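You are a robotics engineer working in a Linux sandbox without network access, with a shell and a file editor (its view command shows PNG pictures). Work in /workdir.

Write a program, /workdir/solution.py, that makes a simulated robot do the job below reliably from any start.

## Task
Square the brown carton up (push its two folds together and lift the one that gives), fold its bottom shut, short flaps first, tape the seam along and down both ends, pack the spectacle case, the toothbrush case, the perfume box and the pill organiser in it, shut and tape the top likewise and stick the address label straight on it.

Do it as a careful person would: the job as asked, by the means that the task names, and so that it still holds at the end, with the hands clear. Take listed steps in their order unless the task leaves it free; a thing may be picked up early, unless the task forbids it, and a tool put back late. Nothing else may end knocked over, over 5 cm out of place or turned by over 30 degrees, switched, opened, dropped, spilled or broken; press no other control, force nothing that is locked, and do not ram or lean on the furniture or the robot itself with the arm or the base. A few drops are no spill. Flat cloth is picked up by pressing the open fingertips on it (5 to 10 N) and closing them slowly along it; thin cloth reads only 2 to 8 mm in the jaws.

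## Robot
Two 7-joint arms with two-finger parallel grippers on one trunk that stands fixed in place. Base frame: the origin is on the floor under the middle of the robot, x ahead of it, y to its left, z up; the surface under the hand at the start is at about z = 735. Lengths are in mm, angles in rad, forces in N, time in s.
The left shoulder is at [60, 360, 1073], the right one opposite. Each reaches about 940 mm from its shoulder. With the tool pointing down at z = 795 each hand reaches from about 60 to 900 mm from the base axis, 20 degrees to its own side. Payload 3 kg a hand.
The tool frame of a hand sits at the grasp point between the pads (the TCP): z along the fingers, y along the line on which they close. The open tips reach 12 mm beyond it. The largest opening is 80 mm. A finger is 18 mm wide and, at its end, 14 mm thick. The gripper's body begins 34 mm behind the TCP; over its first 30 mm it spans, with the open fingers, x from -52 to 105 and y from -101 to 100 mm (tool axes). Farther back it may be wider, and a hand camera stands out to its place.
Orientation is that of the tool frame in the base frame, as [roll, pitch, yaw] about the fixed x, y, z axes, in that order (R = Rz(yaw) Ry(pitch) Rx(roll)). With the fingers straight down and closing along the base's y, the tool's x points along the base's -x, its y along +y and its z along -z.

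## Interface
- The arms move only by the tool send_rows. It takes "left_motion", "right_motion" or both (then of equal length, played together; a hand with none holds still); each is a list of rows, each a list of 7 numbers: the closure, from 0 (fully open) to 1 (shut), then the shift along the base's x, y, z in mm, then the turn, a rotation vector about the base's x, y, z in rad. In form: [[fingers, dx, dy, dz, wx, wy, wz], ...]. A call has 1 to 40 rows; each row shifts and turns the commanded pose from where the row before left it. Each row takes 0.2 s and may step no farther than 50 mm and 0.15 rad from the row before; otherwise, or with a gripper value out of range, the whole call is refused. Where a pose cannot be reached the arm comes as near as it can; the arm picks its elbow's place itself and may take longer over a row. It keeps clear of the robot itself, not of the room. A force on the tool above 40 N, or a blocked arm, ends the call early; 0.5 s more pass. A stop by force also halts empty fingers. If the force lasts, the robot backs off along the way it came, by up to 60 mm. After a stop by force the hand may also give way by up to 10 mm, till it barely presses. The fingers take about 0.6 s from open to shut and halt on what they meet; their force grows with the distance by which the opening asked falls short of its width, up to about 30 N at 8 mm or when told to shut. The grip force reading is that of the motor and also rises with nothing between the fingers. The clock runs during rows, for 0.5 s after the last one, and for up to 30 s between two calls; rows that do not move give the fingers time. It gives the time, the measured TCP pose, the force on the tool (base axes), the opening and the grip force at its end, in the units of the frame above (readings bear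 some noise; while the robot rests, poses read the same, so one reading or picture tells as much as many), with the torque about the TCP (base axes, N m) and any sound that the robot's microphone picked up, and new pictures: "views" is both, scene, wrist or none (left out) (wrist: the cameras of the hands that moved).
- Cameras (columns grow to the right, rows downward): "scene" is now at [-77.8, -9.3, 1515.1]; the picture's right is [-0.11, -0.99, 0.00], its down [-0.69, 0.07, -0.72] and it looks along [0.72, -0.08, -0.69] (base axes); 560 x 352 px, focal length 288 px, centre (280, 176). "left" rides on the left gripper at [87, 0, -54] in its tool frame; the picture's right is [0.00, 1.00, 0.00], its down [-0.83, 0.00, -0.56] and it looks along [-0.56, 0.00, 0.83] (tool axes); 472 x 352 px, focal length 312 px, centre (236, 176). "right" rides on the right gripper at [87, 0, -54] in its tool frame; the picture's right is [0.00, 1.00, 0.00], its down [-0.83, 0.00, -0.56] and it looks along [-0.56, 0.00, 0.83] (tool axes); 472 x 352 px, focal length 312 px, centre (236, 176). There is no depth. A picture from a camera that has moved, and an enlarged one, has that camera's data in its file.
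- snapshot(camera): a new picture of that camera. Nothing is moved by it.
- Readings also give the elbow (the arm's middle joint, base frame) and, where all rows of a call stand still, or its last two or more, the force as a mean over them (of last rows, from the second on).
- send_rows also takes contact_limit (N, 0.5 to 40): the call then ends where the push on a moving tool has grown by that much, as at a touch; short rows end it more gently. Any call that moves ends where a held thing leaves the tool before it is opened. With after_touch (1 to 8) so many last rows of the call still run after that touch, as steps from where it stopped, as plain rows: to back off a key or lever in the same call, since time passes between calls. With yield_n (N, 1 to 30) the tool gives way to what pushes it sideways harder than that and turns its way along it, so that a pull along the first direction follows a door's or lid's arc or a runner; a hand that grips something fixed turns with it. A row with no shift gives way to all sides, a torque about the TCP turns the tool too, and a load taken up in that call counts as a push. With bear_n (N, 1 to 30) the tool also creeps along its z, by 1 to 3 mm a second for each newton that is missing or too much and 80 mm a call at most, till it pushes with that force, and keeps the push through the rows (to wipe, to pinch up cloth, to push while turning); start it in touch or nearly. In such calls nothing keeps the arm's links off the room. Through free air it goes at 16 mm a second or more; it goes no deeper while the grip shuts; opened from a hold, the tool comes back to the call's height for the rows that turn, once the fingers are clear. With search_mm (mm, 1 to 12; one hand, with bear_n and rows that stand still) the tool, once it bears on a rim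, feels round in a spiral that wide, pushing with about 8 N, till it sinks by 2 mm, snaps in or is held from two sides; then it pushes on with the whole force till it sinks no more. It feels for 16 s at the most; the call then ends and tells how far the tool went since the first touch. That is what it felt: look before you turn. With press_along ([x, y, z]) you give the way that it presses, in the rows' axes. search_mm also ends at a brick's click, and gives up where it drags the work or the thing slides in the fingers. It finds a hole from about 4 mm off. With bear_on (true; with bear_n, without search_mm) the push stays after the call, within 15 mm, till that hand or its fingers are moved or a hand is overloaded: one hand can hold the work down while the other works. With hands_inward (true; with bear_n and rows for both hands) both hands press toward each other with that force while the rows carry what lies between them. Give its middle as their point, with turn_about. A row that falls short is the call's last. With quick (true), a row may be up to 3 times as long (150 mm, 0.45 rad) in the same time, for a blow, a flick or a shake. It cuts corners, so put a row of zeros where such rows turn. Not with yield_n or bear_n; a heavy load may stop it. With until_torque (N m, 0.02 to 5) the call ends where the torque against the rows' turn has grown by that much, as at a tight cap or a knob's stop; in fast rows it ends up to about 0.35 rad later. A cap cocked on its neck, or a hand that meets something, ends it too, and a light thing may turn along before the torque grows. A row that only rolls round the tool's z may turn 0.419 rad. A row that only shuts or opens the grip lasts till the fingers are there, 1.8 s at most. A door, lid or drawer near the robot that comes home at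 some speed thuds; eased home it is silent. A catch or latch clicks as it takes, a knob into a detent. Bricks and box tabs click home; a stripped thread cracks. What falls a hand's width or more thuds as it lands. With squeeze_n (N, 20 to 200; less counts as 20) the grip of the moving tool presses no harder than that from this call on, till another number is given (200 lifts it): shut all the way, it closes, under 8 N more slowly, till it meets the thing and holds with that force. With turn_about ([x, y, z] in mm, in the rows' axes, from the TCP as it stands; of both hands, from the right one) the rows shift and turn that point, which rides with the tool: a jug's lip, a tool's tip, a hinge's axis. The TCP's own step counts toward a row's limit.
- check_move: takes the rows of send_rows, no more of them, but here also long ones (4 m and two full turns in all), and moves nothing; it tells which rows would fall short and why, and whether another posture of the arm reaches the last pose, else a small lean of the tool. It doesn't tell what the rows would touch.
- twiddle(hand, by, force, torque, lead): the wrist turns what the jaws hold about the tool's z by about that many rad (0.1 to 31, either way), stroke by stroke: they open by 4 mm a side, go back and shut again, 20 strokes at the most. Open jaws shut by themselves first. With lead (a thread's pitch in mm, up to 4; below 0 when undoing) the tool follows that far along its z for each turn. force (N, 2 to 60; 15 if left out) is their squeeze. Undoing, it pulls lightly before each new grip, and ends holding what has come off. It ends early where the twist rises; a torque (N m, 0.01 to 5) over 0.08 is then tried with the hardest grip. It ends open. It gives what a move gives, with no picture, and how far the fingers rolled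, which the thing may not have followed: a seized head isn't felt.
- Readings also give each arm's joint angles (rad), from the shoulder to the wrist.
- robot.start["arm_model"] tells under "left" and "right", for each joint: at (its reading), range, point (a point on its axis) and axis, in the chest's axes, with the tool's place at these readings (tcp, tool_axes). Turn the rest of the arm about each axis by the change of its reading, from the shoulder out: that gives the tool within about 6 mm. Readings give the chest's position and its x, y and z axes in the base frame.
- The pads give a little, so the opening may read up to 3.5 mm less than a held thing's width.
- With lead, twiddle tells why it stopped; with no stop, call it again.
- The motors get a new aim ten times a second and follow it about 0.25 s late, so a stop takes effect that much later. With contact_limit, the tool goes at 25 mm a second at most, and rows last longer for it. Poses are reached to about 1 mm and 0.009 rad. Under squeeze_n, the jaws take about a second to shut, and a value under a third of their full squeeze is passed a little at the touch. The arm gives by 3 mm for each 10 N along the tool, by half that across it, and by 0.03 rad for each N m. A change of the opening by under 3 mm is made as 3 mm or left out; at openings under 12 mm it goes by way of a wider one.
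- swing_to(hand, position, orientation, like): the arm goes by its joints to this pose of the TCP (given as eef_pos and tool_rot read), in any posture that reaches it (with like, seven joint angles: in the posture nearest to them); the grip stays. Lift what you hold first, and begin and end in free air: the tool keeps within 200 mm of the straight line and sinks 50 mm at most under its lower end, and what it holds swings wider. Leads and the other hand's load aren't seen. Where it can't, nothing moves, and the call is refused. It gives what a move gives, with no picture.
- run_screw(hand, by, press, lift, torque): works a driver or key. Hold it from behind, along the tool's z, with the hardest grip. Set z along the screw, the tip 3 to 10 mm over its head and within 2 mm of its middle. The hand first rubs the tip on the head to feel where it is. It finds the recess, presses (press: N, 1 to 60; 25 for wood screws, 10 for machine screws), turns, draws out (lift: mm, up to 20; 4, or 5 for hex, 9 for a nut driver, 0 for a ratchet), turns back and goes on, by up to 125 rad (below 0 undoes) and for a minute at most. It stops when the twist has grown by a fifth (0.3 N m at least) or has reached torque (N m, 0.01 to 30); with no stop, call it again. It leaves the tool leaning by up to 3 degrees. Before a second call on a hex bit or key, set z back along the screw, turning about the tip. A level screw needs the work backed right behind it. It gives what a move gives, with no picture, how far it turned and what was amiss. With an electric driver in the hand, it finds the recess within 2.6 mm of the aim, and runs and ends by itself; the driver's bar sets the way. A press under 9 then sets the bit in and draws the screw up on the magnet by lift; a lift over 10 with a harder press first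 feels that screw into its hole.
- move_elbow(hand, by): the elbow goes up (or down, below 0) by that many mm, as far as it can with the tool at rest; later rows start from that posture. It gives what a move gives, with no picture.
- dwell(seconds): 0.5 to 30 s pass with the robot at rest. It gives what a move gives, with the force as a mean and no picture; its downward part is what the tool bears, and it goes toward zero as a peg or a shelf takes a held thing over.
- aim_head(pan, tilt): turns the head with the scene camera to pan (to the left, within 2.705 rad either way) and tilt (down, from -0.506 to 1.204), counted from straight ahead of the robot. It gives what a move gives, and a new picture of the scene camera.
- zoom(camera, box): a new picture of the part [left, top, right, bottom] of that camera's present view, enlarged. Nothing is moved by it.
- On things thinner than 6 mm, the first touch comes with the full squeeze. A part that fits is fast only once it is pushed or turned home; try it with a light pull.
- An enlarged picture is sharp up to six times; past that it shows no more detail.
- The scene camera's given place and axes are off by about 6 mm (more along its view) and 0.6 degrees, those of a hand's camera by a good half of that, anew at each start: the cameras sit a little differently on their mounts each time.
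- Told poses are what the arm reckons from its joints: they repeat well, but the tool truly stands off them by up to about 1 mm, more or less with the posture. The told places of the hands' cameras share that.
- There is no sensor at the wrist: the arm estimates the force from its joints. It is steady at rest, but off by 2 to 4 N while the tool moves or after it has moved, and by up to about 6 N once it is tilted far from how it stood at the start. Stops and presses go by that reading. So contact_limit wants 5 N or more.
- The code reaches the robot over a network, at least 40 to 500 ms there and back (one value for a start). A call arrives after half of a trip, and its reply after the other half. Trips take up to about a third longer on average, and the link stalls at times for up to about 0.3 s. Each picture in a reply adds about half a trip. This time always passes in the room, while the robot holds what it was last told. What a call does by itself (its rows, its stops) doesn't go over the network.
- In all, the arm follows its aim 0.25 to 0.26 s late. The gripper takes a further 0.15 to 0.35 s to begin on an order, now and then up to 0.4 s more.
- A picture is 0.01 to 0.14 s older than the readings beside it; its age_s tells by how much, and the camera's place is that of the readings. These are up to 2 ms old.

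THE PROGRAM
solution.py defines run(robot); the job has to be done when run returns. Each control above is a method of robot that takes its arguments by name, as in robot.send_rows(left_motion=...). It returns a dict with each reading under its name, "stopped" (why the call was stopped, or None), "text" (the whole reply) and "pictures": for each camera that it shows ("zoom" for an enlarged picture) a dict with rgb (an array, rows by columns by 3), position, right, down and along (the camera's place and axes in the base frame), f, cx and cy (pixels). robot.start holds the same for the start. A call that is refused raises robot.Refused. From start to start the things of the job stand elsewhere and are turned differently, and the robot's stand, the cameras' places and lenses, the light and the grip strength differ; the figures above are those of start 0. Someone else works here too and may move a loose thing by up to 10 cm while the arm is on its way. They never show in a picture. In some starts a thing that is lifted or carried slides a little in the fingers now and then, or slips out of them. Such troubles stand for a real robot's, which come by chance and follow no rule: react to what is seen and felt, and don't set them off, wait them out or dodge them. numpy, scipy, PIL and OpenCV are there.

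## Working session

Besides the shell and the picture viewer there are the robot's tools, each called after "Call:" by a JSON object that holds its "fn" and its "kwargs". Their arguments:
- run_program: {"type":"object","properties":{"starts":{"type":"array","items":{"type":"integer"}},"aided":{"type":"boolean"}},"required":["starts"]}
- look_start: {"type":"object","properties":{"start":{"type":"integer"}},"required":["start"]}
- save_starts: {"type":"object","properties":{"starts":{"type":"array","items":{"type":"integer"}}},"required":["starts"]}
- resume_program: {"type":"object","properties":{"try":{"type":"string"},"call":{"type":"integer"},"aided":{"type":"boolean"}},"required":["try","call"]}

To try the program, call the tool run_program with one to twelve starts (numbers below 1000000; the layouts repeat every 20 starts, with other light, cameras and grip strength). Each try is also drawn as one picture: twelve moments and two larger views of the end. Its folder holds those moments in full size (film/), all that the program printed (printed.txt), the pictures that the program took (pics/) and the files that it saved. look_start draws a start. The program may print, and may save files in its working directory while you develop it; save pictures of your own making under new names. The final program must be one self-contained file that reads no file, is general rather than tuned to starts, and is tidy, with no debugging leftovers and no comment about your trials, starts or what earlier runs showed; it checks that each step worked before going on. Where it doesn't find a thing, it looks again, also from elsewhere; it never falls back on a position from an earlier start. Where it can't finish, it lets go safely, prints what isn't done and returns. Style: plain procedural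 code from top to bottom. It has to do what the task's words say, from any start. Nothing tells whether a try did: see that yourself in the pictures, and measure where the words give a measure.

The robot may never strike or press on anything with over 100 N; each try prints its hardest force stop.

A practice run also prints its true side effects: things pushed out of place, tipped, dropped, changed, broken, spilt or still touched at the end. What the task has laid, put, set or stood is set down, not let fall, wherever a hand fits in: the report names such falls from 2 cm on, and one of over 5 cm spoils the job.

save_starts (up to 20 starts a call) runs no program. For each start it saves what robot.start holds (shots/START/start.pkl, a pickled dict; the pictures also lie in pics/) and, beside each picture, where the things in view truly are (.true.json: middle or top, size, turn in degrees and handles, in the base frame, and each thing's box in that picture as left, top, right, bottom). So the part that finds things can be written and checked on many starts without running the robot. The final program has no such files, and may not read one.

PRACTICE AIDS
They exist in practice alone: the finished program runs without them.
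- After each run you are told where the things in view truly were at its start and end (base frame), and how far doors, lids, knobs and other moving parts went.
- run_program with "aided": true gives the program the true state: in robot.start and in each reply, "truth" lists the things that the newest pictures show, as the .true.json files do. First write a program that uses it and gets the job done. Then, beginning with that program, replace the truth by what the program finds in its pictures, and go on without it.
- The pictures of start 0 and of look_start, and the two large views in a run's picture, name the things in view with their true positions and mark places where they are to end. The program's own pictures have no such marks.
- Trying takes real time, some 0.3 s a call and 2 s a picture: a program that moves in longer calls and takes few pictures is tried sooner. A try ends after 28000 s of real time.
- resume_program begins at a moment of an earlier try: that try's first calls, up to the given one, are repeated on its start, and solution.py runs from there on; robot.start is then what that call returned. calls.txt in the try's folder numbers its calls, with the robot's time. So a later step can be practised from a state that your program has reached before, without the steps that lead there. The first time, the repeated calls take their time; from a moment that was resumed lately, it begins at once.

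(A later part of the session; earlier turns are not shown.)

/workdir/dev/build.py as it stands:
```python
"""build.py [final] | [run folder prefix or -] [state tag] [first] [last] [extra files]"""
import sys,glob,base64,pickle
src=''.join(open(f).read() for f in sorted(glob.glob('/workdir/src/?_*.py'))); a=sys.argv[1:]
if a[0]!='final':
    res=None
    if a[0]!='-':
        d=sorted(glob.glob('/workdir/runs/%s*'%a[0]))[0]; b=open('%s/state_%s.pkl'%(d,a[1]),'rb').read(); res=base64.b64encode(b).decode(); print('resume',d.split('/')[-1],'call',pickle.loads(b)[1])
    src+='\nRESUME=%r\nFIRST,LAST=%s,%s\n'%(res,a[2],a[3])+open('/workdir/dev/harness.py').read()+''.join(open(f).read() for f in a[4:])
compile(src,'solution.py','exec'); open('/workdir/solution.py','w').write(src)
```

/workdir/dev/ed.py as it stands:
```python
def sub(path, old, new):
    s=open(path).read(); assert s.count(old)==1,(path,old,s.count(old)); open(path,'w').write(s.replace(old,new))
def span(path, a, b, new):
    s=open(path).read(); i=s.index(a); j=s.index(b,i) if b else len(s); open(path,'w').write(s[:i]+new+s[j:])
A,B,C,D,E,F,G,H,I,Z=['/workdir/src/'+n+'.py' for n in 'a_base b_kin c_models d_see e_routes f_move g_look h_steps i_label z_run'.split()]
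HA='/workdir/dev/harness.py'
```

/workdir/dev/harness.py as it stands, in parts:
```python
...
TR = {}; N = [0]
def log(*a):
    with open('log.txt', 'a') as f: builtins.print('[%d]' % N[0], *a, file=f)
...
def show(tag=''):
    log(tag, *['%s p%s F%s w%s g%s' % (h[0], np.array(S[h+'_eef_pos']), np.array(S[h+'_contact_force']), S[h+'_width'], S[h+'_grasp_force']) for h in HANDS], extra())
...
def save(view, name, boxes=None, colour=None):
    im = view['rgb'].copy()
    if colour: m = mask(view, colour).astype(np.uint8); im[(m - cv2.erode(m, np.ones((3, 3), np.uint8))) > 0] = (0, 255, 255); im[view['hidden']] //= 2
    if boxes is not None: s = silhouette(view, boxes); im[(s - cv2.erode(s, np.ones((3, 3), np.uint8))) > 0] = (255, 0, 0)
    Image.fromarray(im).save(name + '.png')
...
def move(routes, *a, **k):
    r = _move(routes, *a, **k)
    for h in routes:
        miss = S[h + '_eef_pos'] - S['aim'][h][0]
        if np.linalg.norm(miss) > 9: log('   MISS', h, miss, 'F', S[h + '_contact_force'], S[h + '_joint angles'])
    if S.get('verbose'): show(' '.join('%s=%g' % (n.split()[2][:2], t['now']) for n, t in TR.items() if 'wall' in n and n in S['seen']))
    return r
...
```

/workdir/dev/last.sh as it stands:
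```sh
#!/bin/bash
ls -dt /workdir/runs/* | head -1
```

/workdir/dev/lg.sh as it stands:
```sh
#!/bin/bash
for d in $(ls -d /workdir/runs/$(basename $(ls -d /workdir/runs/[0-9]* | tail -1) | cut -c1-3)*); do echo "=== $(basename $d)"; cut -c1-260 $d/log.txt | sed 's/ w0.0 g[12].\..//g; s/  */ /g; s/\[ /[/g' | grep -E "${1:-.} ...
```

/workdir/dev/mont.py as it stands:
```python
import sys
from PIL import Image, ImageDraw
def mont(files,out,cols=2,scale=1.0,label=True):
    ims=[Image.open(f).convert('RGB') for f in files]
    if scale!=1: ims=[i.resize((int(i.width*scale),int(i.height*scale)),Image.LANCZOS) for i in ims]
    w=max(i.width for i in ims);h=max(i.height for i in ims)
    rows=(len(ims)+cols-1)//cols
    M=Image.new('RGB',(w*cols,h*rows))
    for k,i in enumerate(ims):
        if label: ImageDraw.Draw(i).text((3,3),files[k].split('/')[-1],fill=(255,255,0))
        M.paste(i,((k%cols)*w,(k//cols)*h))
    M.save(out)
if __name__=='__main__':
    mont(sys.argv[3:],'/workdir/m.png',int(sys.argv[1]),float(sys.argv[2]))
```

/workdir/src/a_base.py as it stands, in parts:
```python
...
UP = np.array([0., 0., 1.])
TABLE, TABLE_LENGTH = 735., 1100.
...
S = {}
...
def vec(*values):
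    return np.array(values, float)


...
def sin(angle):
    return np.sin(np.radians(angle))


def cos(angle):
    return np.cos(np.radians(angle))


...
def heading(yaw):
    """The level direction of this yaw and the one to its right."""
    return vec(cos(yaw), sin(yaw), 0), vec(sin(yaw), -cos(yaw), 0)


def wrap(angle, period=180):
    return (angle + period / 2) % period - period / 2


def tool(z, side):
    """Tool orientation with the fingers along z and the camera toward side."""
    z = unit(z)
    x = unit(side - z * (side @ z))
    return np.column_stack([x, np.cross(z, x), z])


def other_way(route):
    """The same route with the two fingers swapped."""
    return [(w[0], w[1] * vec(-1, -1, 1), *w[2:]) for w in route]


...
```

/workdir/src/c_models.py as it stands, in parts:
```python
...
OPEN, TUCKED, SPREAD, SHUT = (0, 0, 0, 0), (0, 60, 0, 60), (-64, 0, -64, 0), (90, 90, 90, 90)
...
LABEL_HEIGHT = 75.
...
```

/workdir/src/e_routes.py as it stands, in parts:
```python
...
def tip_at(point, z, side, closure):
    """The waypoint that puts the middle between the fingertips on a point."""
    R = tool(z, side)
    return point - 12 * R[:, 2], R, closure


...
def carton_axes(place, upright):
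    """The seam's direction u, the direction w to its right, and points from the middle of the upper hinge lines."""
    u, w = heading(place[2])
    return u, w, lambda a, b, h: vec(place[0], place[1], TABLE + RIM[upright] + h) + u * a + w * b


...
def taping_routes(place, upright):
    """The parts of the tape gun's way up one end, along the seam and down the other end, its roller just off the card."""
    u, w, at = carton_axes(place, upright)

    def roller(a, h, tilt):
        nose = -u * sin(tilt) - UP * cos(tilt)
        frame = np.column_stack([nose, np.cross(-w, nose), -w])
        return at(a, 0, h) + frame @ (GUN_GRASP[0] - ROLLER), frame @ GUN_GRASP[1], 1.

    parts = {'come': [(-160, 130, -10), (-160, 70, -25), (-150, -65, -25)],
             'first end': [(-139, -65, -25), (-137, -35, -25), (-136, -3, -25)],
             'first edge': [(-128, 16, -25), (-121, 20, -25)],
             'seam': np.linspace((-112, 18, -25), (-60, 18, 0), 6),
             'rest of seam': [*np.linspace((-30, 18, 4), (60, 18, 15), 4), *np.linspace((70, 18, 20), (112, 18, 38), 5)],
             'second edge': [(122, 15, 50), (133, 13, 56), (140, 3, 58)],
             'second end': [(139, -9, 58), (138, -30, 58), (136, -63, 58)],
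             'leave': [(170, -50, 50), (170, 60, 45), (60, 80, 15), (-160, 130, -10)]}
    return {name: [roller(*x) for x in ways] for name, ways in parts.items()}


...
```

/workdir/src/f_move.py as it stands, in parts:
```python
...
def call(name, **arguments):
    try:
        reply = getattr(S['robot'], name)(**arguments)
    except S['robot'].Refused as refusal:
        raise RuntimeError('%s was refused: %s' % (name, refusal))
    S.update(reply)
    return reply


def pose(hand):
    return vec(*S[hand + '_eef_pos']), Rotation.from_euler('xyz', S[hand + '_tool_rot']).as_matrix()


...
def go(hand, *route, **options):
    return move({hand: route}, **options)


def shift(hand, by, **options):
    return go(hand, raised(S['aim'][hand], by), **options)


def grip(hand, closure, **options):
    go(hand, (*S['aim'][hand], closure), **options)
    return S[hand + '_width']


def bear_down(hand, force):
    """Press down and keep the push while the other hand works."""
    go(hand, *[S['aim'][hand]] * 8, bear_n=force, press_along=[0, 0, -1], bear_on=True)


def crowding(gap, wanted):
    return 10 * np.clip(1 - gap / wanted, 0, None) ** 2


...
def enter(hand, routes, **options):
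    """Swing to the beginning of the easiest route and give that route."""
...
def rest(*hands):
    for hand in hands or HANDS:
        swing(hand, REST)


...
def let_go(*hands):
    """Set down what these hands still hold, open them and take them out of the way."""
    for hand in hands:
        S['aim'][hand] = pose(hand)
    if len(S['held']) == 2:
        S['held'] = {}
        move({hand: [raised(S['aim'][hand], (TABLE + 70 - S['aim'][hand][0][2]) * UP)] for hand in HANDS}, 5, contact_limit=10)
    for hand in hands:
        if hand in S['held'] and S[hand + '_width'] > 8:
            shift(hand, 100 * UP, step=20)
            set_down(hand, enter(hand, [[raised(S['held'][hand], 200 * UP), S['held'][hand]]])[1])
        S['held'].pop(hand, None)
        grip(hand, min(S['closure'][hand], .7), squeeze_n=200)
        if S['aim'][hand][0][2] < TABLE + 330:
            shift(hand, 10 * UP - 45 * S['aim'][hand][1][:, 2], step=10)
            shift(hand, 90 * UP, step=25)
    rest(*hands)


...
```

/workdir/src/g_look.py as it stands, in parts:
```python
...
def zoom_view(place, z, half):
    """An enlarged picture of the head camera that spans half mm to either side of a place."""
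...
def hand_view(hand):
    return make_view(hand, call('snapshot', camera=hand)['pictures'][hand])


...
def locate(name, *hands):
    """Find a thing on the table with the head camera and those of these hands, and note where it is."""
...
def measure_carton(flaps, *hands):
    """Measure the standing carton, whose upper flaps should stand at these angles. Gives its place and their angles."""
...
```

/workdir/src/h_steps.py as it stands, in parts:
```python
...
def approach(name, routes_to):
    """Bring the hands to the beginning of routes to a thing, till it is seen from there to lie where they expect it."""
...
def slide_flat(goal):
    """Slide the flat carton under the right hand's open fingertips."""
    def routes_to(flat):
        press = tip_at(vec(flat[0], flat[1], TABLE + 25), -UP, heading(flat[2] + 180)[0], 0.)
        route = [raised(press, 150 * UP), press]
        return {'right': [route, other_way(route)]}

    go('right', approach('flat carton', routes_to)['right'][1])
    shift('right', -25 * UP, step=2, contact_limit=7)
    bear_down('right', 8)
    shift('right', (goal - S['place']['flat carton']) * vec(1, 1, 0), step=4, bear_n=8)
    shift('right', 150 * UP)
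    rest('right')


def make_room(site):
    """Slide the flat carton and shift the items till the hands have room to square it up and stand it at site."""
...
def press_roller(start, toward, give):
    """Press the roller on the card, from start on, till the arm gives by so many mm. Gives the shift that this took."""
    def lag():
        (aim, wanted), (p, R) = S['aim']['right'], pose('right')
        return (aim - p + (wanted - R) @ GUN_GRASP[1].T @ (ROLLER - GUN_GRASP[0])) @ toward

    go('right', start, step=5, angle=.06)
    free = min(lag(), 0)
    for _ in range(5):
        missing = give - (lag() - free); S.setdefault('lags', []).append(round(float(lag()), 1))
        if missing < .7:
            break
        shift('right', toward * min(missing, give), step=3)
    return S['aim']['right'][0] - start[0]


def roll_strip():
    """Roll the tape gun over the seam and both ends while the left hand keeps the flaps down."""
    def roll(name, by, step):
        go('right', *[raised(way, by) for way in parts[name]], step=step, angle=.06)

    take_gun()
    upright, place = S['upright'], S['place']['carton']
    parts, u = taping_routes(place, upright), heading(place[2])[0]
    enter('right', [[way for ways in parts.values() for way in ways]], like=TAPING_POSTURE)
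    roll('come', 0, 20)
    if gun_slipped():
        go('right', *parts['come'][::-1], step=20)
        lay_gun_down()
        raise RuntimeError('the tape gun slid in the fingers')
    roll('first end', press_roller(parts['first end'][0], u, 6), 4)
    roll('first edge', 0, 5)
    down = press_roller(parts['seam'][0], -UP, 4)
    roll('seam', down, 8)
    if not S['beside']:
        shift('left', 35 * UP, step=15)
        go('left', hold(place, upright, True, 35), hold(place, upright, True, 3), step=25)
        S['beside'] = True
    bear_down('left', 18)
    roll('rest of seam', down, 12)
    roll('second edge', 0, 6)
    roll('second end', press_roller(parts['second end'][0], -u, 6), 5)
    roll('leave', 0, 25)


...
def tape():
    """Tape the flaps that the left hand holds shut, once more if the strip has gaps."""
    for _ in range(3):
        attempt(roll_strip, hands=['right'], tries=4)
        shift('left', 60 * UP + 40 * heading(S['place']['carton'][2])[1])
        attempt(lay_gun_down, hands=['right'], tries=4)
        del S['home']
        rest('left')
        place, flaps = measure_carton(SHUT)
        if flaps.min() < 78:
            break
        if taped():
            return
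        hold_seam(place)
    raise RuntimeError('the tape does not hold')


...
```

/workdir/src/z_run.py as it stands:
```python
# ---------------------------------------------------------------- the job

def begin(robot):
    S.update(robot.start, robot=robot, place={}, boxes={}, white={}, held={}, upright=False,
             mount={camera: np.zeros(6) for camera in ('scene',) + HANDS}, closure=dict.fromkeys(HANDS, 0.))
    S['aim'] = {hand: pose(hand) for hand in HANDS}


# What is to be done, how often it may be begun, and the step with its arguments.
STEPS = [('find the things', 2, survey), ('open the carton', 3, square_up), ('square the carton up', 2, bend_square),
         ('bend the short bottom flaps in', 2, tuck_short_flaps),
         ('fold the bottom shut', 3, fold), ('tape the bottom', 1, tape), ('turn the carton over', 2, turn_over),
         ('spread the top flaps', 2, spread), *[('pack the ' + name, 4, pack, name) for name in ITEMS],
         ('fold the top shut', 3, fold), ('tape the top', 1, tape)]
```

```bash
cd /workdir && python3 - <<'E'
exec(open('/workdir/dev/ed.py').read())
sub(H,"free = min(lag(), 0)\n    for _ in range(5):","free = lag()\n    for _ in range(6):")
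sub(E,"[(-139, -65, -25), (-137, -35, -25), (-136, -3, -25)]","[(-142, -65, -25), (-140, -35, -25), (-139, -3, -25)]")
sub(E,"(-150, -65, -25)]","(-152, -65, -25)]")
sub(F,"def crowding(",'''def lift_off(hand, by):
    """End such a push."""
    shift(hand, by, step=15)
    S['aim'][hand] = pose(hand)


def crowding(''')
sub(H,"shift('left', 35 * UP, step=15)","lift_off('left', 45 * UP)")
sub(H,"shift('left', 60 * UP + 40 * heading(S['place']['carton'][2])[1])","lift_off('left', 70 * UP + 40 * heading(S['place']['carton'][2])[1])")
sub(H,"    shift('right', 150 * UP)\n    rest('right')\n\n\ndef make_room","    lift_off('right', 150 * UP)\n    rest('right')\n\n\ndef make_room")
sub(F,"    S.update(reply)\n","    S.update(reply)\n    if 'left the tool' in (reply.get('stopped') or ''):\n        S['held'] = {}\n")
sub(F,"if hand in S['held'] and S[hand + '_width'] > 8:","if hand in S['held'] and S[hand + '_width'] > 5:")
E
cat > /tmp/x4.py <<'E'
def snap(tag):
    show(tag); t=TR.get('address label'); log('   label', t['centre'], t['yaw'], t.get('tilt'), t.get('foot_top_z'), t.get('size'))
    save(zoom_view(pose('left')[0]+vec(40,0,0), pose('left')[0][2], 150), tag+'_h'); save(hand_view('left'), tag+'_l')
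    t=TR.get('address label'); log('   label', t['centre'], t['yaw'], t.get('tilt'), t.get('foot_top_z'), t.get('size'))
def extra_step():
    p=locate('label'); u,w=heading(p[2])
    def pinch(a,h,c,pitch=30): return tip_at(vec(p[0],p[1],TABLE+LABEL_HEIGHT+h)+u*(a-57), u*cos(pitch)-UP*sin(pitch), -w, c)
    route=[pinch(-50,100,.62),pinch(-25,0,.62),pinch(16,0,.62)]
    route=enter('left',[route,other_way(route)])
    p=locate('label','left')
    go('left',route[1],step=20); go('left',route[2],step=5); snap('a')
    grip('left',1.); snap('b')
    shift('left',-u*10+UP*15,step=3); snap('c')
    shift('left',-u*30+UP*45,step=5); snap('d')
    shift('left',-u*30+UP*90,step=8); snap('e')
    P=pose('left')[0]; q=enter('right',[[(P+u*50+w*230+UP*30, tool(-w*cos(10)-UP*sin(10), s),0.)] for s in (UP,-UP,u,-u)]); save(hand_view('right'),'f_r')
    grip('left',.6); snap('g'); save(hand_view('right'),'g_r')
E
python3 dev/build.py 081_start1 1 1 1 /tmp/x4.py
```

```text
resume 081_start1 call 36
```

Call:
{"fn": "resume_program", "kwargs": {"try": "081_start1", "call": 36, "aided": true}}

```text
start 1: the program ran to its end; ended at 60 s after 28 calls; force stops 0; side effects: lp label is still touched; picture: runs/084_start1/film.png
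truly, at the start (base frame, mm): brown carton middle [689.0, 52.0, 737.0], turned -82.0 degrees; spectacle case middle [638.0, 292.0, 752.0], turned -79.0 degrees; brown carton inside top [645.0, 46.0, 823.0], turned -82.0 degrees; toothbrush case middle [706.0, -333.0, 748.0], turned -93.0 degrees; perfume box middle [745.0, 278.0, 753.0], turned 81.0 degrees; pill organiser middle [620.0, -339.0, 746.0], turned 113.0 degrees; address label middle [872.0, 321.0, 810.0], turned -108.0 degrees; brown carton back bottom flap middle [619.0, -129.0, 747.0], turned to 0.0 degrees (shut 90.0, open 0.0); brown carton back wall middle [712.0, -116.0, 747.0], turned to 178.0 degrees (shut 90.0, open 0.0); brown carton front bottom flap middle [596.0, 39.0, 737.0], turned to 0.0 degrees (shut 90.0, open 0.0); brown carton left bottom flap middle [595.0, 74.0, 744.0], turned to 0.0 degrees (shut 90.0, open 0.0); brown carton back top flap middle [805.0, -103.0, 747.0], turned to 0.0 degrees (shut 90.0, open 0.0); brown carton left wall middle [684.0, 87.0, 744.0], turned to 2.0 degrees (shut 90.0, open 0.0); brown carton left top flap middle [773.0, 99.0, 744.0], turned to 0.0 degrees (shut 90.0, open 0.0); label feeder middle [897.0, 314.0, 772.0], turned -108.0 degrees; red tape gun middle [830.0, -394.0, 764.0], turned -89.0 degrees
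truly, at the end (base frame, mm): spectacle case middle [638.0, 292.0, 752.0], turned -79.0 degrees; brown carton inside top [645.0, 46.0, 823.0], turned -82.0 degrees; toothbrush case middle [706.0, -333.0, 748.0], turned -93.0 degrees; perfume box middle [745.0, 278.0, 753.0], turned 81.0 degrees; pill organiser middle [620.0, -339.0, 746.0], turned 113.0 degrees; address label middle [787.0, 349.0, 918.0], turned -108.0 degrees; label feeder middle [897.0, 314.0, 772.0], turned -108.0 degrees; brown carton left top flap middle [773.0, 99.0, 744.0], turned to 0.0 degrees (shut 90.0, open 0.0); brown carton left wall middle [684.0, 87.0, 744.0], turned to 2.0 degrees (shut 90.0, open 0.0); brown carton left bottom flap middle [595.0, 74.0, 744.0], turned to 0.0 degrees (shut 90.0, open 0.0); brown carton front bottom flap middle [596.0, 39.0, 737.0], turned to 0.0 degrees (shut 90.0, open 0.0); brown carton back top flap middle [805.0, -103.0, 747.0], turned to 0.0 degrees (shut 90.0, open 0.0); brown carton back wall middle [712.0, -116.0, 747.0], turned to 178.0 degrees (shut 90.0, open 0.0); brown carton back bottom flap middle [619.0, -129.0, 747.0], turned to 0.0 degrees (shut 90.0, open 0.0); lost property register middle [1072.0, 338.0, 746.0], turned -94.0 degrees; leaflet middle [1044.0, -100.0, 868.0], turned -87.0 degrees
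truly, parts that move: brown carton back bottom flap turns from 90 (shut) to 0 (open) degrees: 0 at the start, 0 to 0 on the way, 0 at the end; brown carton back wall turns from 90 (shut) to 0 (open) degrees: 178 at the start, 178 to 178 on the way, 178 at the end; brown carton front bottom flap turns from 90 (shut) to 0 (open) degrees: 0 at the start, 0 to 0 on the way, 0 at the end; brown carton left bottom flap turns from 90 (shut) to 0 (open) degrees: 0 at the start, 0 to 0 on the way, 0 at the end; brown carton back top flap turns from 90 (shut) to 0 (open) degrees: 0 at the start, 0 to 0 on the way, 0 at the end; brown carton left wall turns from 90 (shut) to 0 (open) degrees: 2 at the start, 2 to 2 on the way, 2 at the end; brown carton left top flap turns from 90 (shut) to 0 (open) degrees: 0 at the start, 0 to 0 on the way, 0 at the end; brown carton front top flap turns from 90 (shut) to 0 (open) degrees: 0 at the start, 0 to 0 on the way, 0 at the end
```

```bash
cd /workdir; dev/lg.sh | grep -v '== mark' | sed 's/ r p\[.*//'; d=$(dev/last.sh); python3 dev/mont.py 4 .8 $d/[a-g]_?.png
```

```text
=== 084_start1
[37] label [873.8 323.3 -17.7] err [1.8 2.3 0.3] [1.0, 1.0]
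[41] label ('left',) [873.3 321.7 -17.4] err [1.3 0.7 0.6] [0.99, 0.99]
[43] a l p[823.7 337.9 815.4] F[-0.2 0.1 -2.1] w30.8 g0.1
[43] label [872.0, 321.0, 810.0] -108.0 0 [809.0, 811.0] [76.0, 114.0, 0.0]
[45] label [872.0, 321.0, 810.0] -108.0 0 [809.0, 811.0] [76.0, 114.0, 0.0]
[46] MISS left [1.5 -1.2 9.3] F [-0.7, -1.5, 11.5] [0.126, 0.864, -0.112, 1.543, 2.447, 0.421, -0.967]
[46] b l p[826.3 337.7 825.3] F[-0.7 -1.5 11.5] w0.5 g23.1
[46] label [874.0, 321.0, 819.0] -108.0 0 [810.0, 828.0] [76.0, 114.0, 0.0]
[48] label [874.0, 321.0, 819.0] -108.0 0 [810.0, 828.0] [76.0, 114.0, 0.0]
[49] c l p[814. 340.8 830.2] F[1.1 -0.1 -2.5] w0.4 g23.1
[49] label [862.0, 324.0, 821.0] -108.0 4 [810.0, 833.0] [76.0, 114.0, 0.0]
[51] label [862.0, 324.0, 821.0] -108.0 5 [810.0, 833.0] [76.0, 114.0, 0.0]
[52] d l p[785.9 350.1 875.3] F[1.1 0.3 -2.6] w0.4 g22.9
[52] label [826.0, 336.0, 844.0] -107.0 39 [810.0, 878.0] [76.0, 114.0, 0.0]
[54] label [826.0, 336.0, 844.0] -108.0 40 [810.0, 878.0] [76.0, 114.0, 0.0]
[55] e l p[756.7 359.8 965.4] F[1. 0. -2.] w0.4 g23.6
[55] label [794.0, 346.0, 931.0] -107.0 43 [895.0, 968.0] [76.0, 114.0, 0.0]
[57] label [794.0, 346.0, 931.0] -108.0 43 [895.0, 968.0] [76.0, 114.0, 0.0]
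[61] g l p[757. 359.6 965.7] F[1.4 0.1 -1. ] w32.4 g0.1
[61] label [787.0, 349.0, 917.0] -108.0 44 [881.0, 954.0] [76.0, 114.0, 0.0]
[63] label [787.0, 348.0, 918.0] -108.0 43 [881.0, 954.0] [76.0, 114.0, 0.0]
```

View /workdir/m.png

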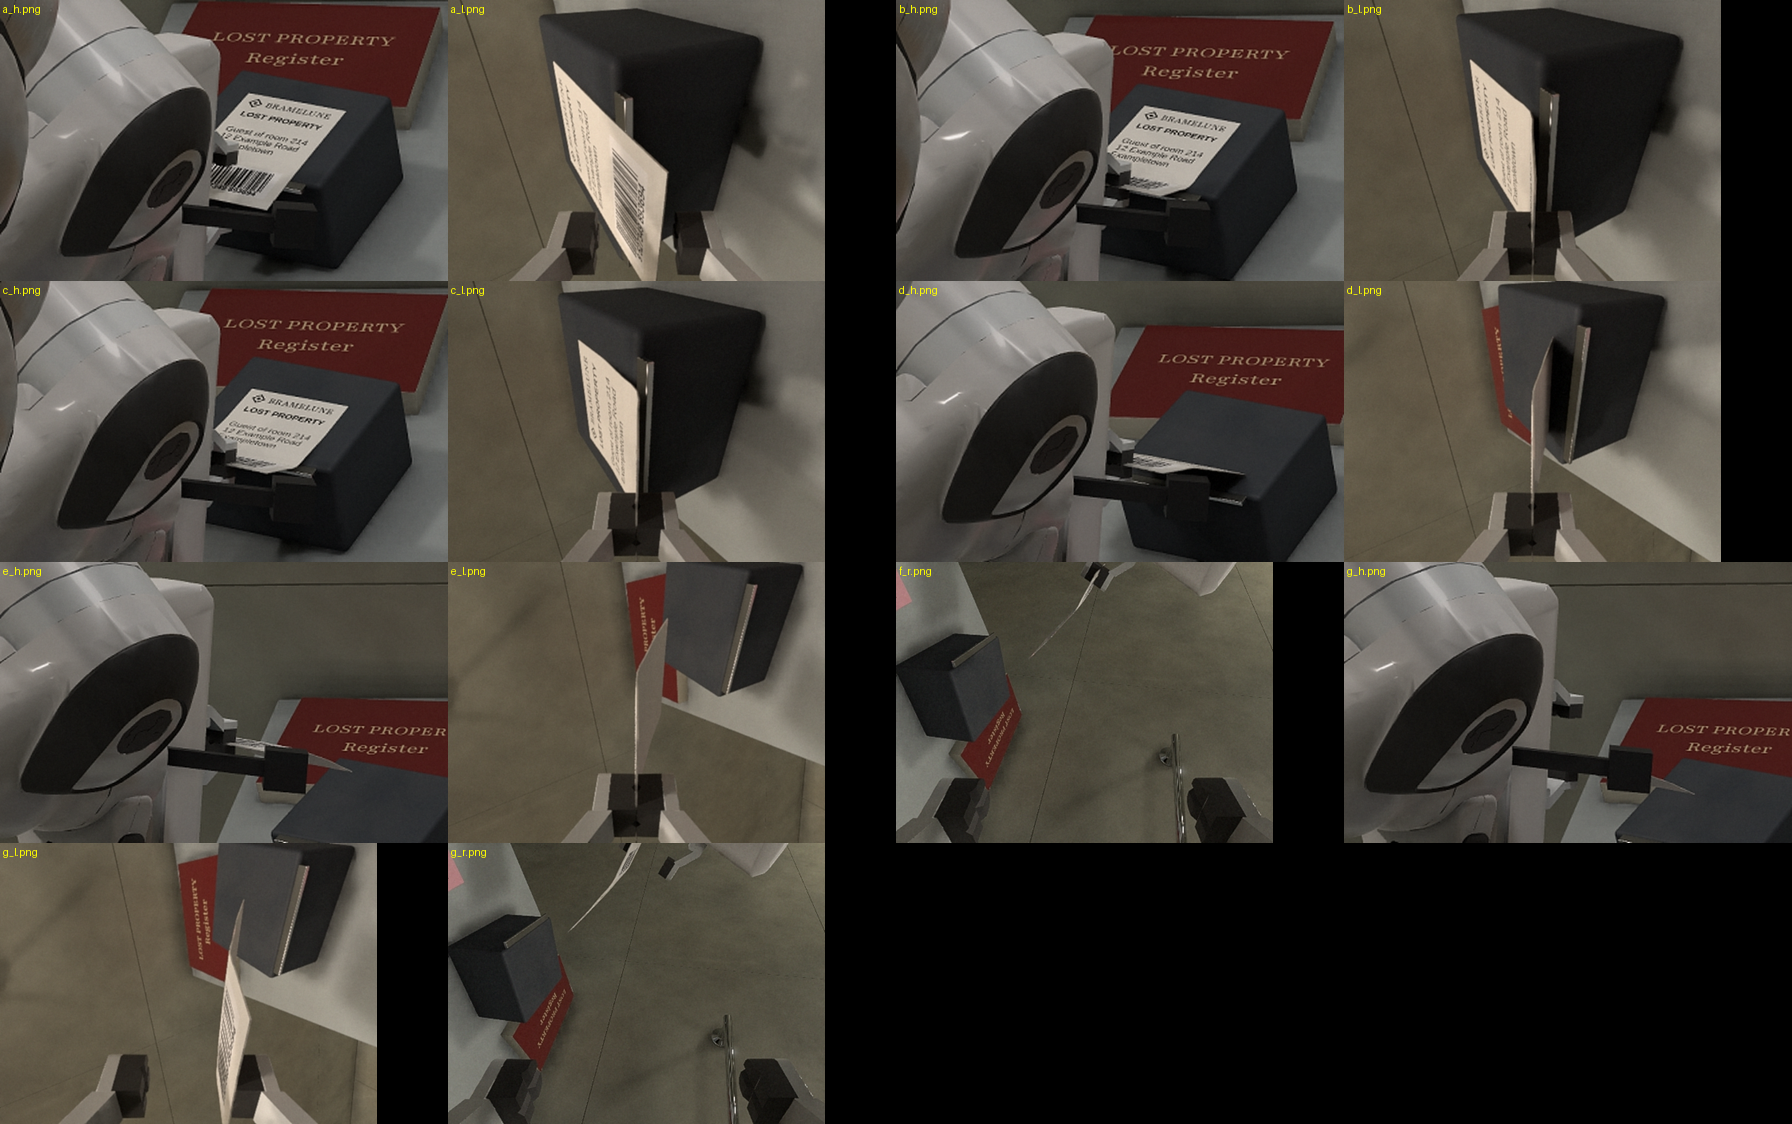

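```bash
cd /workdir && cat > src/i_label.py <<'E'
# ---------------------------------------------------------------- the label

def peeling_route(place):
    """The left hand's way to the label's free end, where it pinches it, and off the feeder with it."""
    u, w = heading(place[2])
    return [tip_at(vec(place[0], place[1], TABLE + LABEL_HEIGHT + h) + u * (a - 57), u * cos(32) - UP * sin(32), -w, closure)
            for a, h, closure in ((-40, 150, .6), (-20, 3, .6), (15, 3, .6), (15, 10, 1.), (0, 30, 1.), (-30, 170, 1.))]


def labelling_routes(place, lane):
    """The hands' parts in laying the label along one long flap, far end first, and rubbing it down."""
    u, w, at = carton_axes(place, True)

    def pinch(a, h, closure=1., pitch=42):
        return tip_at(at(a, lane, h + 2), -u * cos(pitch) - UP * sin(pitch), w, closure)

    def finger(a, h, lean, closure=1.):
        return tip_at(at(a, lane, h + 2 + 9 * sin(lean)), u * sin(lean) - UP * cos(lean), -u, closure)

    return {'lay': {'left': [pinch(8, 150), pinch(8, 90), pinch(12, 74), pinch(28, 56), pinch(40, 36), pinch(45, 18)]},
            'pin': {'right': [finger(-60, 110, 25), finger(-34, 20, 25), finger(-34, 3, 25)]},
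            'leave': {'left': [pinch(45, 22, .85), pinch(85, 24, .85), pinch(130, 120, .85)]},
            'rub': {'right': [finger(a, 0, 0) for a in (-45, 55)]}}


def take_label():
    route = approach('label', lambda place: {'left': [peeling_route(place), other_way(peeling_route(place))]})['left']
    go('left', route[1], step=20)
    go('left', route[2], step=5)
    go('left', route[3], step=2)
    grip('left', 1.)
    go('left', *route[4:], step=8)
    return route


def stick_label():
    place, _ = measure_carton(SHUT)
    route = take_label()
    parts = labelling_routes(place, -43)
    if route[0][1][2, 1] * parts['lay']['left'][0][1][2, 1] < 0:
        for name in ('lay', 'leave'):
            parts[name]['left'] = other_way(parts[name]['left'])
    enter('left', [parts['lay']['left'] + parts['leave']['left']])
    enter('right', [parts['pin']['right'] + parts['rub']['right']])
    for i, way in enumerate(parts['lay']['left'][1:]):
        go('left', way, step=6); peek('lay%d' % i)
    move(parts['pin'], 10)
    bear_down('right', 8); peek('pin')
    for i, way in enumerate(parts['leave']['left']):
        go('left', way, step=5 if i < 2 else 20); peek('leave%d' % i)
    rest('left')
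    lift_off('right', 30 * UP); peek('lifted')
    rest('right'); peek('end')


def peek(tag):
    save(zoom_view(S['place']['carton'], 860, 170), 'L_' + tag); t = TR.get('address label'); u, w, at = carton_axes(S['place']['carton'], True); c = vec(*t['centre']) - at(0, 0, 0)
    log(tag, 'label a %.0f b %.0f' % (c @ u, c @ w), wrap(t['yaw'] + 90 - S['place']['carton'][2]), t.get('tilt'), t.get('foot_top_z'), 'address label' in S['seen'], S['left_contact_force'], S['right_contact_force'])


E
sed -i "s/('tape the top', 1, tape)\]/('tape the top', 1, tape), ('stick the label on', 1, stick_label)]/" src/z_run.py
python3 dev/build.py - - 0 14
```

```text
(no output)
```

Call:
{"fn": "run_program", "kwargs": {"starts": [1,2,3,13], "aided": true}}

```text
start 1: the program ran to its end; ended at 431 s after 278 calls; force stops 0; side effects: none; picture: runs/085_start1/film.png
truly, at the start (base frame, mm): brown carton middle [689.0, 52.0, 737.0], turned -82.0 degrees; spectacle case middle [638.0, 292.0, 752.0], turned -79.0 degrees; brown carton inside top [645.0, 46.0, 823.0], turned -82.0 degrees; toothbrush case middle [706.0, -333.0, 748.0], turned -93.0 degrees; perfume box middle [745.0, 278.0, 753.0], turned 81.0 degrees; pill organiser middle [620.0, -339.0, 746.0], turned 113.0 degrees; address label middle [872.0, 321.0, 810.0], turned -108.0 degrees; brown carton back bottom flap middle [619.0, -129.0, 747.0], turned to 0.0 degrees (shut 90.0, open 0.0); brown carton back wall middle [712.0, -116.0, 747.0], turned to 178.0 degrees (shut 90.0, open 0.0); brown carton front bottom flap middle [596.0, 39.0, 737.0], turned to 0.0 degrees (shut 90.0, open 0.0); brown carton left bottom flap middle [595.0, 74.0, 744.0], turned to 0.0 degrees (shut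 90.0, open 0.0); brown carton back top flap middle [805.0, -103.0, 747.0], turned to 0.0 degrees (shut 90.0, open 0.0); brown carton left wall middle [684.0, 87.0, 744.0], turned to 2.0 degrees (shut 90.0, open 0.0); brown carton left top flap middle [773.0, 99.0, 744.0], turned to 0.0 degrees (shut 90.0, open 0.0); label feeder middle [897.0, 314.0, 772.0], turned -108.0 degrees; red tape gun middle [830.0, -394.0, 764.0], turned -89.0 degrees
truly, at the end (base frame, mm): brown carton middle [620.0, -66.0, 871.0], turned -48.0 degrees; spectacle case middle [638.0, 292.0, 752.0], turned -79.0 degrees; brown carton inside top [684.0, -7.0, 916.0], turned -48.0 degrees; toothbrush case middle [651.0, -379.0, 748.0], turned -75.0 degrees; perfume box middle [745.0, 278.0, 753.0], turned 81.0 degrees; pill organiser middle [593.0, -343.0, 746.0], turned 102.0 degrees; address label middle [872.0, 321.0, 810.0], turned -108.0 degrees; brown carton back bottom flap middle [716.0, 22.0, 922.0], turned to 90.3 degrees (shut 90.0, open 0.0); brown carton left bottom flap middle [631.0, 51.0, 918.0], turned to 90.0 degrees (shut 90.0, open 0.0); brown carton back wall middle [749.0, 51.0, 871.0], turned to 90.0 degrees (shut 90.0, open 0.0); brown carton left wall middle [603.0, 83.0, 871.0], turned to 90.0 degrees (shut 90.0, open 0.0); brown carton front bottom flap middle [652.0, -37.0, 922.0], turned to 90.2 degrees (shut 90.0, open 0.0); brown carton right bottom flap middle [737.0, -66.0, 918.0], turned to 90.0 degrees (shut 90.0, open 0.0); brown carton back top flap middle [748.0, 50.0, 778.0], turned to 1.7 degrees (shut 90.0, open 0.0); brown carton right wall middle [766.0, -98.0, 871.0], turned to 90.0 degrees (shut 90.0, open 0.0); brown carton left top flap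 middle [603.0, 83.0, 782.0], turned to 0.0 degrees (shut 90.0, open 0.0)
truly, parts that move: brown carton back bottom flap turns from 90 (shut) to 0 (open) degrees: 0 at the start, -0.9 to 90.3 on the way, 90.3 at the end; brown carton back wall turns from 90 (shut) to 0 (open) degrees: 178 at the start, 50.8 to 178 on the way, 90 at the end; brown carton front bottom flap turns from 90 (shut) to 0 (open) degrees: 0 at the start, -1.4 to 90.3 on the way, 90.2 at the end; brown carton left bottom flap turns from 90 (shut) to 0 (open) degrees: 0 at the start, 0 to 98.2 on the way, 90 at the end; brown carton back top flap turns from 90 (shut) to 0 (open) degrees: 0 at the start, 0 to 2.8 on the way, 1.7 at the end; brown carton left wall turns from 90 (shut) to 0 (open) degrees: 2 at the start, 2 to 129.2 on the way, 90 at the end; brown carton left top flap turns from 90 (shut) to 0 (open) degrees: 0 at the start, 0 to 0 on the way, 0 at the end; brown carton front top flap turns from 90 (shut) to 0 (open) degrees: 0 at the start, 0 to 2.6 on the way, 0.6 at the end
Trying again, because a swing was stopped: stopped (right hand): the held thing left the tool; the commanded pose is now the measured one
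Trying again, because the tape gun is not to be seen
Trying again, because the tape gun is not to be seen

start 2: the program ran to its end; ended at 223 s after 130 calls; force stops 0; side effects: lp carton back bottom is still touched; lp carton front bottom is still touched; picture: runs/085_start2/film.png
truly, at the start (base frame, mm): brown carton middle [698.0, 14.0, 737.0], turned -77.0 degrees; spectacle case middle [678.0, 262.0, 752.0], turned -82.0 degrees; brown carton inside top [655.0, 3.0, 823.0], turned -77.0 degrees; toothbrush case middle [794.0, -379.0, 748.0], turned -77.0 degrees; perfume box middle [797.0, 283.0, 753.0], turned 127.0 degrees; pill organiser middle [706.0, -405.0, 746.0], turned 109.0 degrees; address label middle [898.0, 250.0, 810.0], turned -89.0 degrees; brown carton back bottom flap middle [646.0, -173.0, 747.0], turned to 0.0 degrees (shut 90.0, open 0.0); brown carton right bottom flap middle [658.0, -206.0, 740.0], turned to -0.0 degrees (shut 90.0, open 0.0); brown carton front bottom flap middle [607.0, -8.0, 737.0], turned to 0.0 degrees (shut 90.0, open 0.0); brown carton left bottom flap middle [603.0, 27.0, 744.0], turned to 0.0 degrees (shut 90.0, open 0.0); brown carton back wall middle [737.0, -152.0, 747.0], turned to 178.0 degrees (shut 90.0, open 0.0); brown carton left wall middle [690.0, 48.0, 744.0], turned to 2.0 degrees (shut 90.0, open 0.0); brown carton left top flap middle [778.0, 68.0, 744.0], turned to 0.0 degrees (shut 90.0, open 0.0); brown carton front top flap middle [790.0, 35.0, 737.0], turned to 0.0 degrees (shut 90.0, open 0.0); label feeder middle [924.0, 250.0, 772.0], turned -89.0 degrees
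truly, at the end (base frame, mm): brown carton middle [652.0, -124.0, 871.0], turned -47.0 degrees; spectacle case middle [678.0, 262.0, 752.0], turned -82.0 degrees; brown carton inside top [716.0, -65.0, 916.0], turned -47.0 degrees; toothbrush case middle [814.0, -399.0, 748.0], turned -78.0 degrees; perfume box middle [797.0, 283.0, 753.0], turned 127.0 degrees; pill organiser middle [706.0, -405.0, 746.0], turned 109.0 degrees; address label middle [898.0, 250.0, 810.0], turned -89.0 degrees; brown carton left bottom flap middle [663.0, -7.0, 918.0], turned to 90.0 degrees (shut 90.0, open 0.0); brown carton back bottom flap middle [748.0, -35.0, 922.0], turned to 90.3 degrees (shut 90.0, open 0.0); brown carton front bottom flap middle [684.0, -95.0, 922.0], turned to 90.3 degrees (shut 90.0, open 0.0); brown carton left wall middle [634.0, 24.0, 871.0], turned to 89.9 degrees (shut 90.0, open 0.0); brown carton back wall middle [780.0, -6.0, 871.0], turned to 90.1 degrees (shut 90.0, open 0.0); brown carton right bottom flap middle [770.0, -123.0, 918.0], turned to 90.0 degrees (shut 90.0, open 0.0); brown carton left top flap middle [634.0, 24.0, 782.0], turned to 0.0 degrees (shut 90.0, open 0.0); brown carton back top flap middle [779.0, -7.0, 778.0], turned to 2.3 degrees (shut 90.0, open 0.0); brown carton front top flap middle [652.0, -124.0, 778.0], turned to 0.1 degrees (shut 90.0, open 0.0)
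truly, parts that move: brown carton back bottom flap turns from 90 (shut) to 0 (open) degrees: 0 at the start, -1.7 to 90.3 on the way, 90.3 at the end; brown carton right bottom flap turns from 90 (shut) to 0 (open) degrees: -0 at the start, -0 to 92.7 on the way, 90 at the end; brown carton front bottom flap turns from 90 (shut) to 0 (open) degrees: 0 at the start, -0.9 to 90.3 on the way, 90.3 at the end; brown carton left bottom flap turns from 90 (shut) to 0 (open) degrees: 0 at the start, 0 to 96.3 on the way, 90 at the end; brown carton back wall turns from 90 (shut) to 0 (open) degrees: 178 at the start, 49.7 to 178 on the way, 90.1 at the end; brown carton left wall turns from 90 (shut) to 0 (open) degrees: 2 at the start, 2 to 130.3 on the way, 89.9 at the end; brown carton left top flap turns from 90 (shut) to 0 (open) degrees: 0 at the start, 0 to 0 on the way, 0 at the end; brown carton front top flap turns from 90 (shut) to 0 (open) degrees: 0 at the start, -0.1 to 1.4 on the way, 0.1 at the end
Trying again, because out of the reach of the right arm
Trying again, because out of the reach of the right arm
Trying again, because out of the reach of the right arm

start 3: the program ran to its end; ended at 749 s after 405 calls; force stops 0; side effects: none; picture: runs/085_start3/film.png
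truly, at the start (base frame, mm): brown carton middle [737.0, 53.0, 737.0], turned -90.0 degrees; spectacle case middle [622.0, 313.0, 752.0], turned -88.0 degrees; brown carton inside top [692.0, 53.0, 823.0], turned -90.0 degrees; toothbrush case middle [692.0, -372.0, 748.0], turned -92.0 degrees; perfume box middle [723.0, 221.0, 753.0], turned -14.0 degrees; pill organiser middle [617.0, -357.0, 746.0], turned -93.0 degrees; address label middle [837.0, 313.0, 810.0], turned -90.0 degrees; brown carton left bottom flap middle [647.0, 88.0, 744.0], turned to 0.0 degrees (shut 90.0, open 0.0); brown carton back bottom flap middle [643.0, -117.0, 747.0], turned to 0.0 degrees (shut 90.0, open 0.0); brown carton right bottom flap middle [647.0, -152.0, 740.0], turned to -0.0 degrees (shut 90.0, open 0.0); brown carton front bottom flap middle [643.0, 53.0, 737.0], turned to 0.0 degrees (shut 90.0, open 0.0); brown carton left wall middle [737.0, 88.0, 744.0], turned to 2.0 degrees (shut 90.0, open 0.0); label feeder middle [863.0, 313.0, 772.0], turned -90.0 degrees; brown carton back wall middle [737.0, -117.0, 747.0], turned to 178.0 degrees (shut 90.0, open 0.0); brown carton left top flap middle [827.0, 88.0, 744.0], turned to 0.0 degrees (shut 90.0, open 0.0); brown carton front top flap middle [831.0, 53.0, 737.0], turned to 0.0 degrees (shut 90.0, open 0.0)
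truly, at the end (base frame, mm): brown carton middle [755.0, 32.0, 787.0], turned -50.0 degrees; address label middle [837.0, 313.0, 810.0], turned -90.0 degrees
truly, parts that move: brown carton left bottom flap turns from 90 (shut) to 0 (open) degrees: 0 at the start, 0 to 98 on the way, 89.7 at the end; brown carton back bottom flap turns from 90 (shut) to 0 (open) degrees: 0 at the start, -0.7 to 90.3 on the way, 90 at the end; brown carton right bottom flap turns from 90 (shut) to 0 (open) degrees: -0 at the start, -0 to 92.8 on the way, 89.7 at the end; brown carton front bottom flap turns from 90 (shut) to 0 (open) degrees: 0 at the start, -0.7 to 90.3 on the way, 90 at the end; brown carton left wall turns from 90 (shut) to 0 (open) degrees: 2 at the start, 2 to 129.2 on the way, 89.8 at the end; brown carton back wall turns from 90 (shut) to 0 (open) degrees: 178 at the start, 50.8 to 178 on the way, 90.2 at the end; brown carton left top flap turns from 90 (shut) to 0 (open) degrees: 0 at the start, -0.5 to 96.5 on the way, 90 at the end; brown carton front top flap turns from 90 (shut) to 0 (open) degrees: 0 at the start, -68 to 90.3 on the way, 90.3 at the end
Trying again, because something is in the way of the fingers

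start 13: the program ran to its end; ended at 10 s after 11 calls; force stops 0; side effects: none; picture: runs/085_start13/film.png
truly, at the start (base frame, mm): brown carton middle [737.0, -147.0, 737.0], turned -90.0 degrees; spectacle case middle [622.0, 113.0, 752.0], turned -88.0 degrees; brown carton inside top [692.0, -147.0, 823.0], turned -90.0 degrees; toothbrush case middle [694.0, -624.0, 748.0], turned -83.0 degrees; perfume box middle [723.0, 136.0, 753.0], turned 121.0 degrees; pill organiser middle [632.0, -601.0, 746.0], turned 93.0 degrees; address label middle [837.0, 113.0, 810.0], turned -90.0 degrees; brown carton back bottom flap middle [643.0, -317.0, 747.0], turned to 0.0 degrees (shut 90.0, open 0.0); brown carton right bottom flap middle [647.0, -352.0, 740.0], turned to -0.0 degrees (shut 90.0, open 0.0); brown carton left bottom flap middle [647.0, -112.0, 744.0], turned to 0.0 degrees (shut 90.0, open 0.0); brown carton back wall middle [737.0, -317.0, 747.0], turned to 178.0 degrees (shut 90.0, open 0.0); brown carton front bottom flap middle [643.0, -147.0, 737.0], turned to 0.0 degrees (shut 90.0, open 0.0); brown carton left wall middle [737.0, -112.0, 744.0], turned to 2.0 degrees (shut 90.0, open 0.0); label feeder middle [863.0, 113.0, 772.0], turned -90.0 degrees; brown carton back top flap middle [831.0, -317.0, 747.0], turned to 0.0 degrees (shut 90.0, open 0.0)
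truly, at the end (base frame, mm): brown carton middle [737.0, -147.0, 737.0], turned -90.0 degrees; spectacle case middle [622.0, 113.0, 752.0], turned -88.0 degrees; brown carton inside top [692.0, -147.0, 823.0], turned -90.0 degrees; toothbrush case middle [694.0, -624.0, 748.0], turned -83.0 degrees; perfume box middle [723.0, 136.0, 753.0], turned 121.0 degrees; pill organiser middle [632.0, -601.0, 746.0], turned 93.0 degrees; address label middle [837.0, 113.0, 810.0], turned -90.0 degrees
truly, parts that move: brown carton back bottom flap turns from 90 (shut) to 0 (open) degrees: 0 at the start, 0 to 0 on the way, 0 at the end; brown carton right bottom flap turns from 90 (shut) to 0 (open) degrees: -0 at the start, -0 to -0 on the way, -0 at the end; brown carton left bottom flap turns from 90 (shut) to 0 (open) degrees: 0 at the start, 0 to 0 on the way, 0 at the end; brown carton back wall turns from 90 (shut) to 0 (open) degrees: 178 at the start, 178 to 178 on the way, 178 at the end; brown carton front bottom flap turns from 90 (shut) to 0 (open) degrees: 0 at the start, 0 to 0 on the way, 0 at the end; brown carton left wall turns from 90 (shut) to 0 (open) degrees: 2 at the start, 2 to 2 on the way, 2 at the end; brown carton back top flap turns from 90 (shut) to 0 (open) degrees: 0 at the start, 0 to 0 on the way, 0 at the end
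Trying again, because out of the reach of the left arm
```

```bash
cd /workdir; dev/lg.sh 'FAIL|PRINT|MISS|taped|press|inside|thud|mark 14'
```

```text
=== 085_start1
[114] MISS right [1.3 1.4 9.7] F [-1.7, 0.2, 16.5] [0.41, 0.613, 0.194, 1.525, -0.129, 1.007, -1.621]
[148] press 15.2 in 5 [-0.8, -1.1, 2.9, 4.3, 4.6] F [2.7, -4.4, -3.0]
[153] press 6.9 in 3 [0.7, 1.8, 4.4] F [-0.4, -0.4, 2.8]
[155] MISS left [0.6 0.7 -9.6] F [1.2, -1.2, -0.8] [-0.017, 0.449, 0.497, 1.836, 0.264, 0.784, -1.429]
[165] press 11.3 in 6 [0.1, 4.3, 4.7, 4.6, 5.3, 6.0] F [-4.0, 4.3, -2.9]
[169] swing_to heard: thud | stopped (right hand): the held thing left the tool; the commanded pose is now the measured one
[169] PRINT Trying again, because a swing was stopped: stopped (right hand): the held thing left the tool; the commanded pose is now the measured one
[172] MISS right [-1.8 1.2 -51.4] F [-0.6, -0.3, -0.7] [0.147, 0.99, 0.082, 0.41, -0.326, 1.799, -1.524]
[193] PRINT Trying again, because the tape gun is not to be seen
[256] PRINT Trying again, because the tape gun is not to be seen
[278] FAILED RuntimeError('the tape gun is not to be seen') [('attempt', 890), ('tape', 1440), ('attempt', 890), ('lay_gun_down', 1356), ('take_gun', 1343), ('approach', 1052), ('locate', 1660), ('locate', 986)]
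=== 085_start13
[5] PRINT Trying again, because out of the reach of the left arm
[11] FAILED RuntimeError('out of the reach of the left arm') [('attempt', 890), ('survey', 1029), ('views_round', 919), ('enter', 841)]
=== 085_start2
[114] MISS right [1. 1.3 9.8] F [0.1, -0.1, 16.2] [0.173, 0.632, 0.391, 1.536, -0.267, 1.019, -1.62]
[127] PRINT Trying again, because out of the reach of the right arm
[128] PRINT Trying again, because out of the reach of the right arm
[129] PRINT Trying again, because out of the reach of the right arm
[130] FAILED RuntimeError('out of the reach of the right arm') [('attempt', 890), ('tape', 1438), ('attempt', 890), ('roll_strip', 1391), ('take_gun', 1343), ('approach', 1050), ('enter', 841)]
=== 085_start3
[43] PRINT Trying again, because something is in the way of the fingers
[129] MISS right [2.5 2.5 10.7] F [-1.6, -1.3, 18.5] [0.401, 0.618, 0.206, 1.518, -0.145, 1.005, -1.616]
[160] press 12.8 in 4 [0.1, 0.4, 5.0, 6.1] F [5.9, -3.0, -4.1]
[166] press 11.2 in 4 [1.0, 1.4, 1.4, 4.8] F [0.1, -1.5, 4.5]
[168] MISS left [0.1 -0.2 -10.7] F [1.4, 1.5, -1.6] [-0.084, 0.489, 0.583, 1.813, 0.192, 0.782, -1.375]
[177] press 13.8 in 5 [0.4, 0.0, 5.3, 5.5, 6.4] F [-4.4, 6.3, -2.3]
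[201] taped True 0.25
[248] inside spectacle case 0.52
[268] inside perfume box 0.65
[287] inside toothbrush case 0.71
[307] inside pill organiser 0.98
[365] press 10.8 in 3 [0.1, 1.2, 6.1] F [3.0, -4.4, -3.4]
[371] press 12.0 in 4 [1.6, 1.3, 1.4, 5.5] F [0.4, -2.5, 5.0]
[373] MISS left [-0.2 -0.3 -10.1] F [3.3, 4.2, -1.2] [0.073, 0.611, 0.424, 1.808, 0.267, 0.667, -1.494]
[381] press 14.0 in 4 [0.7, 1.0, 4.4, 6.2] F [-4.2, 5.0, -1.6]
[384] MISS left [-1.1 -0.2 -9.3] F [2.8, 2.6, 0.6] [-0.159, 0.981, 0.571, 1.189, 0.286, 1.332, -1.984]
[405] taped True 0.27
[405] == mark 14 t=748
```

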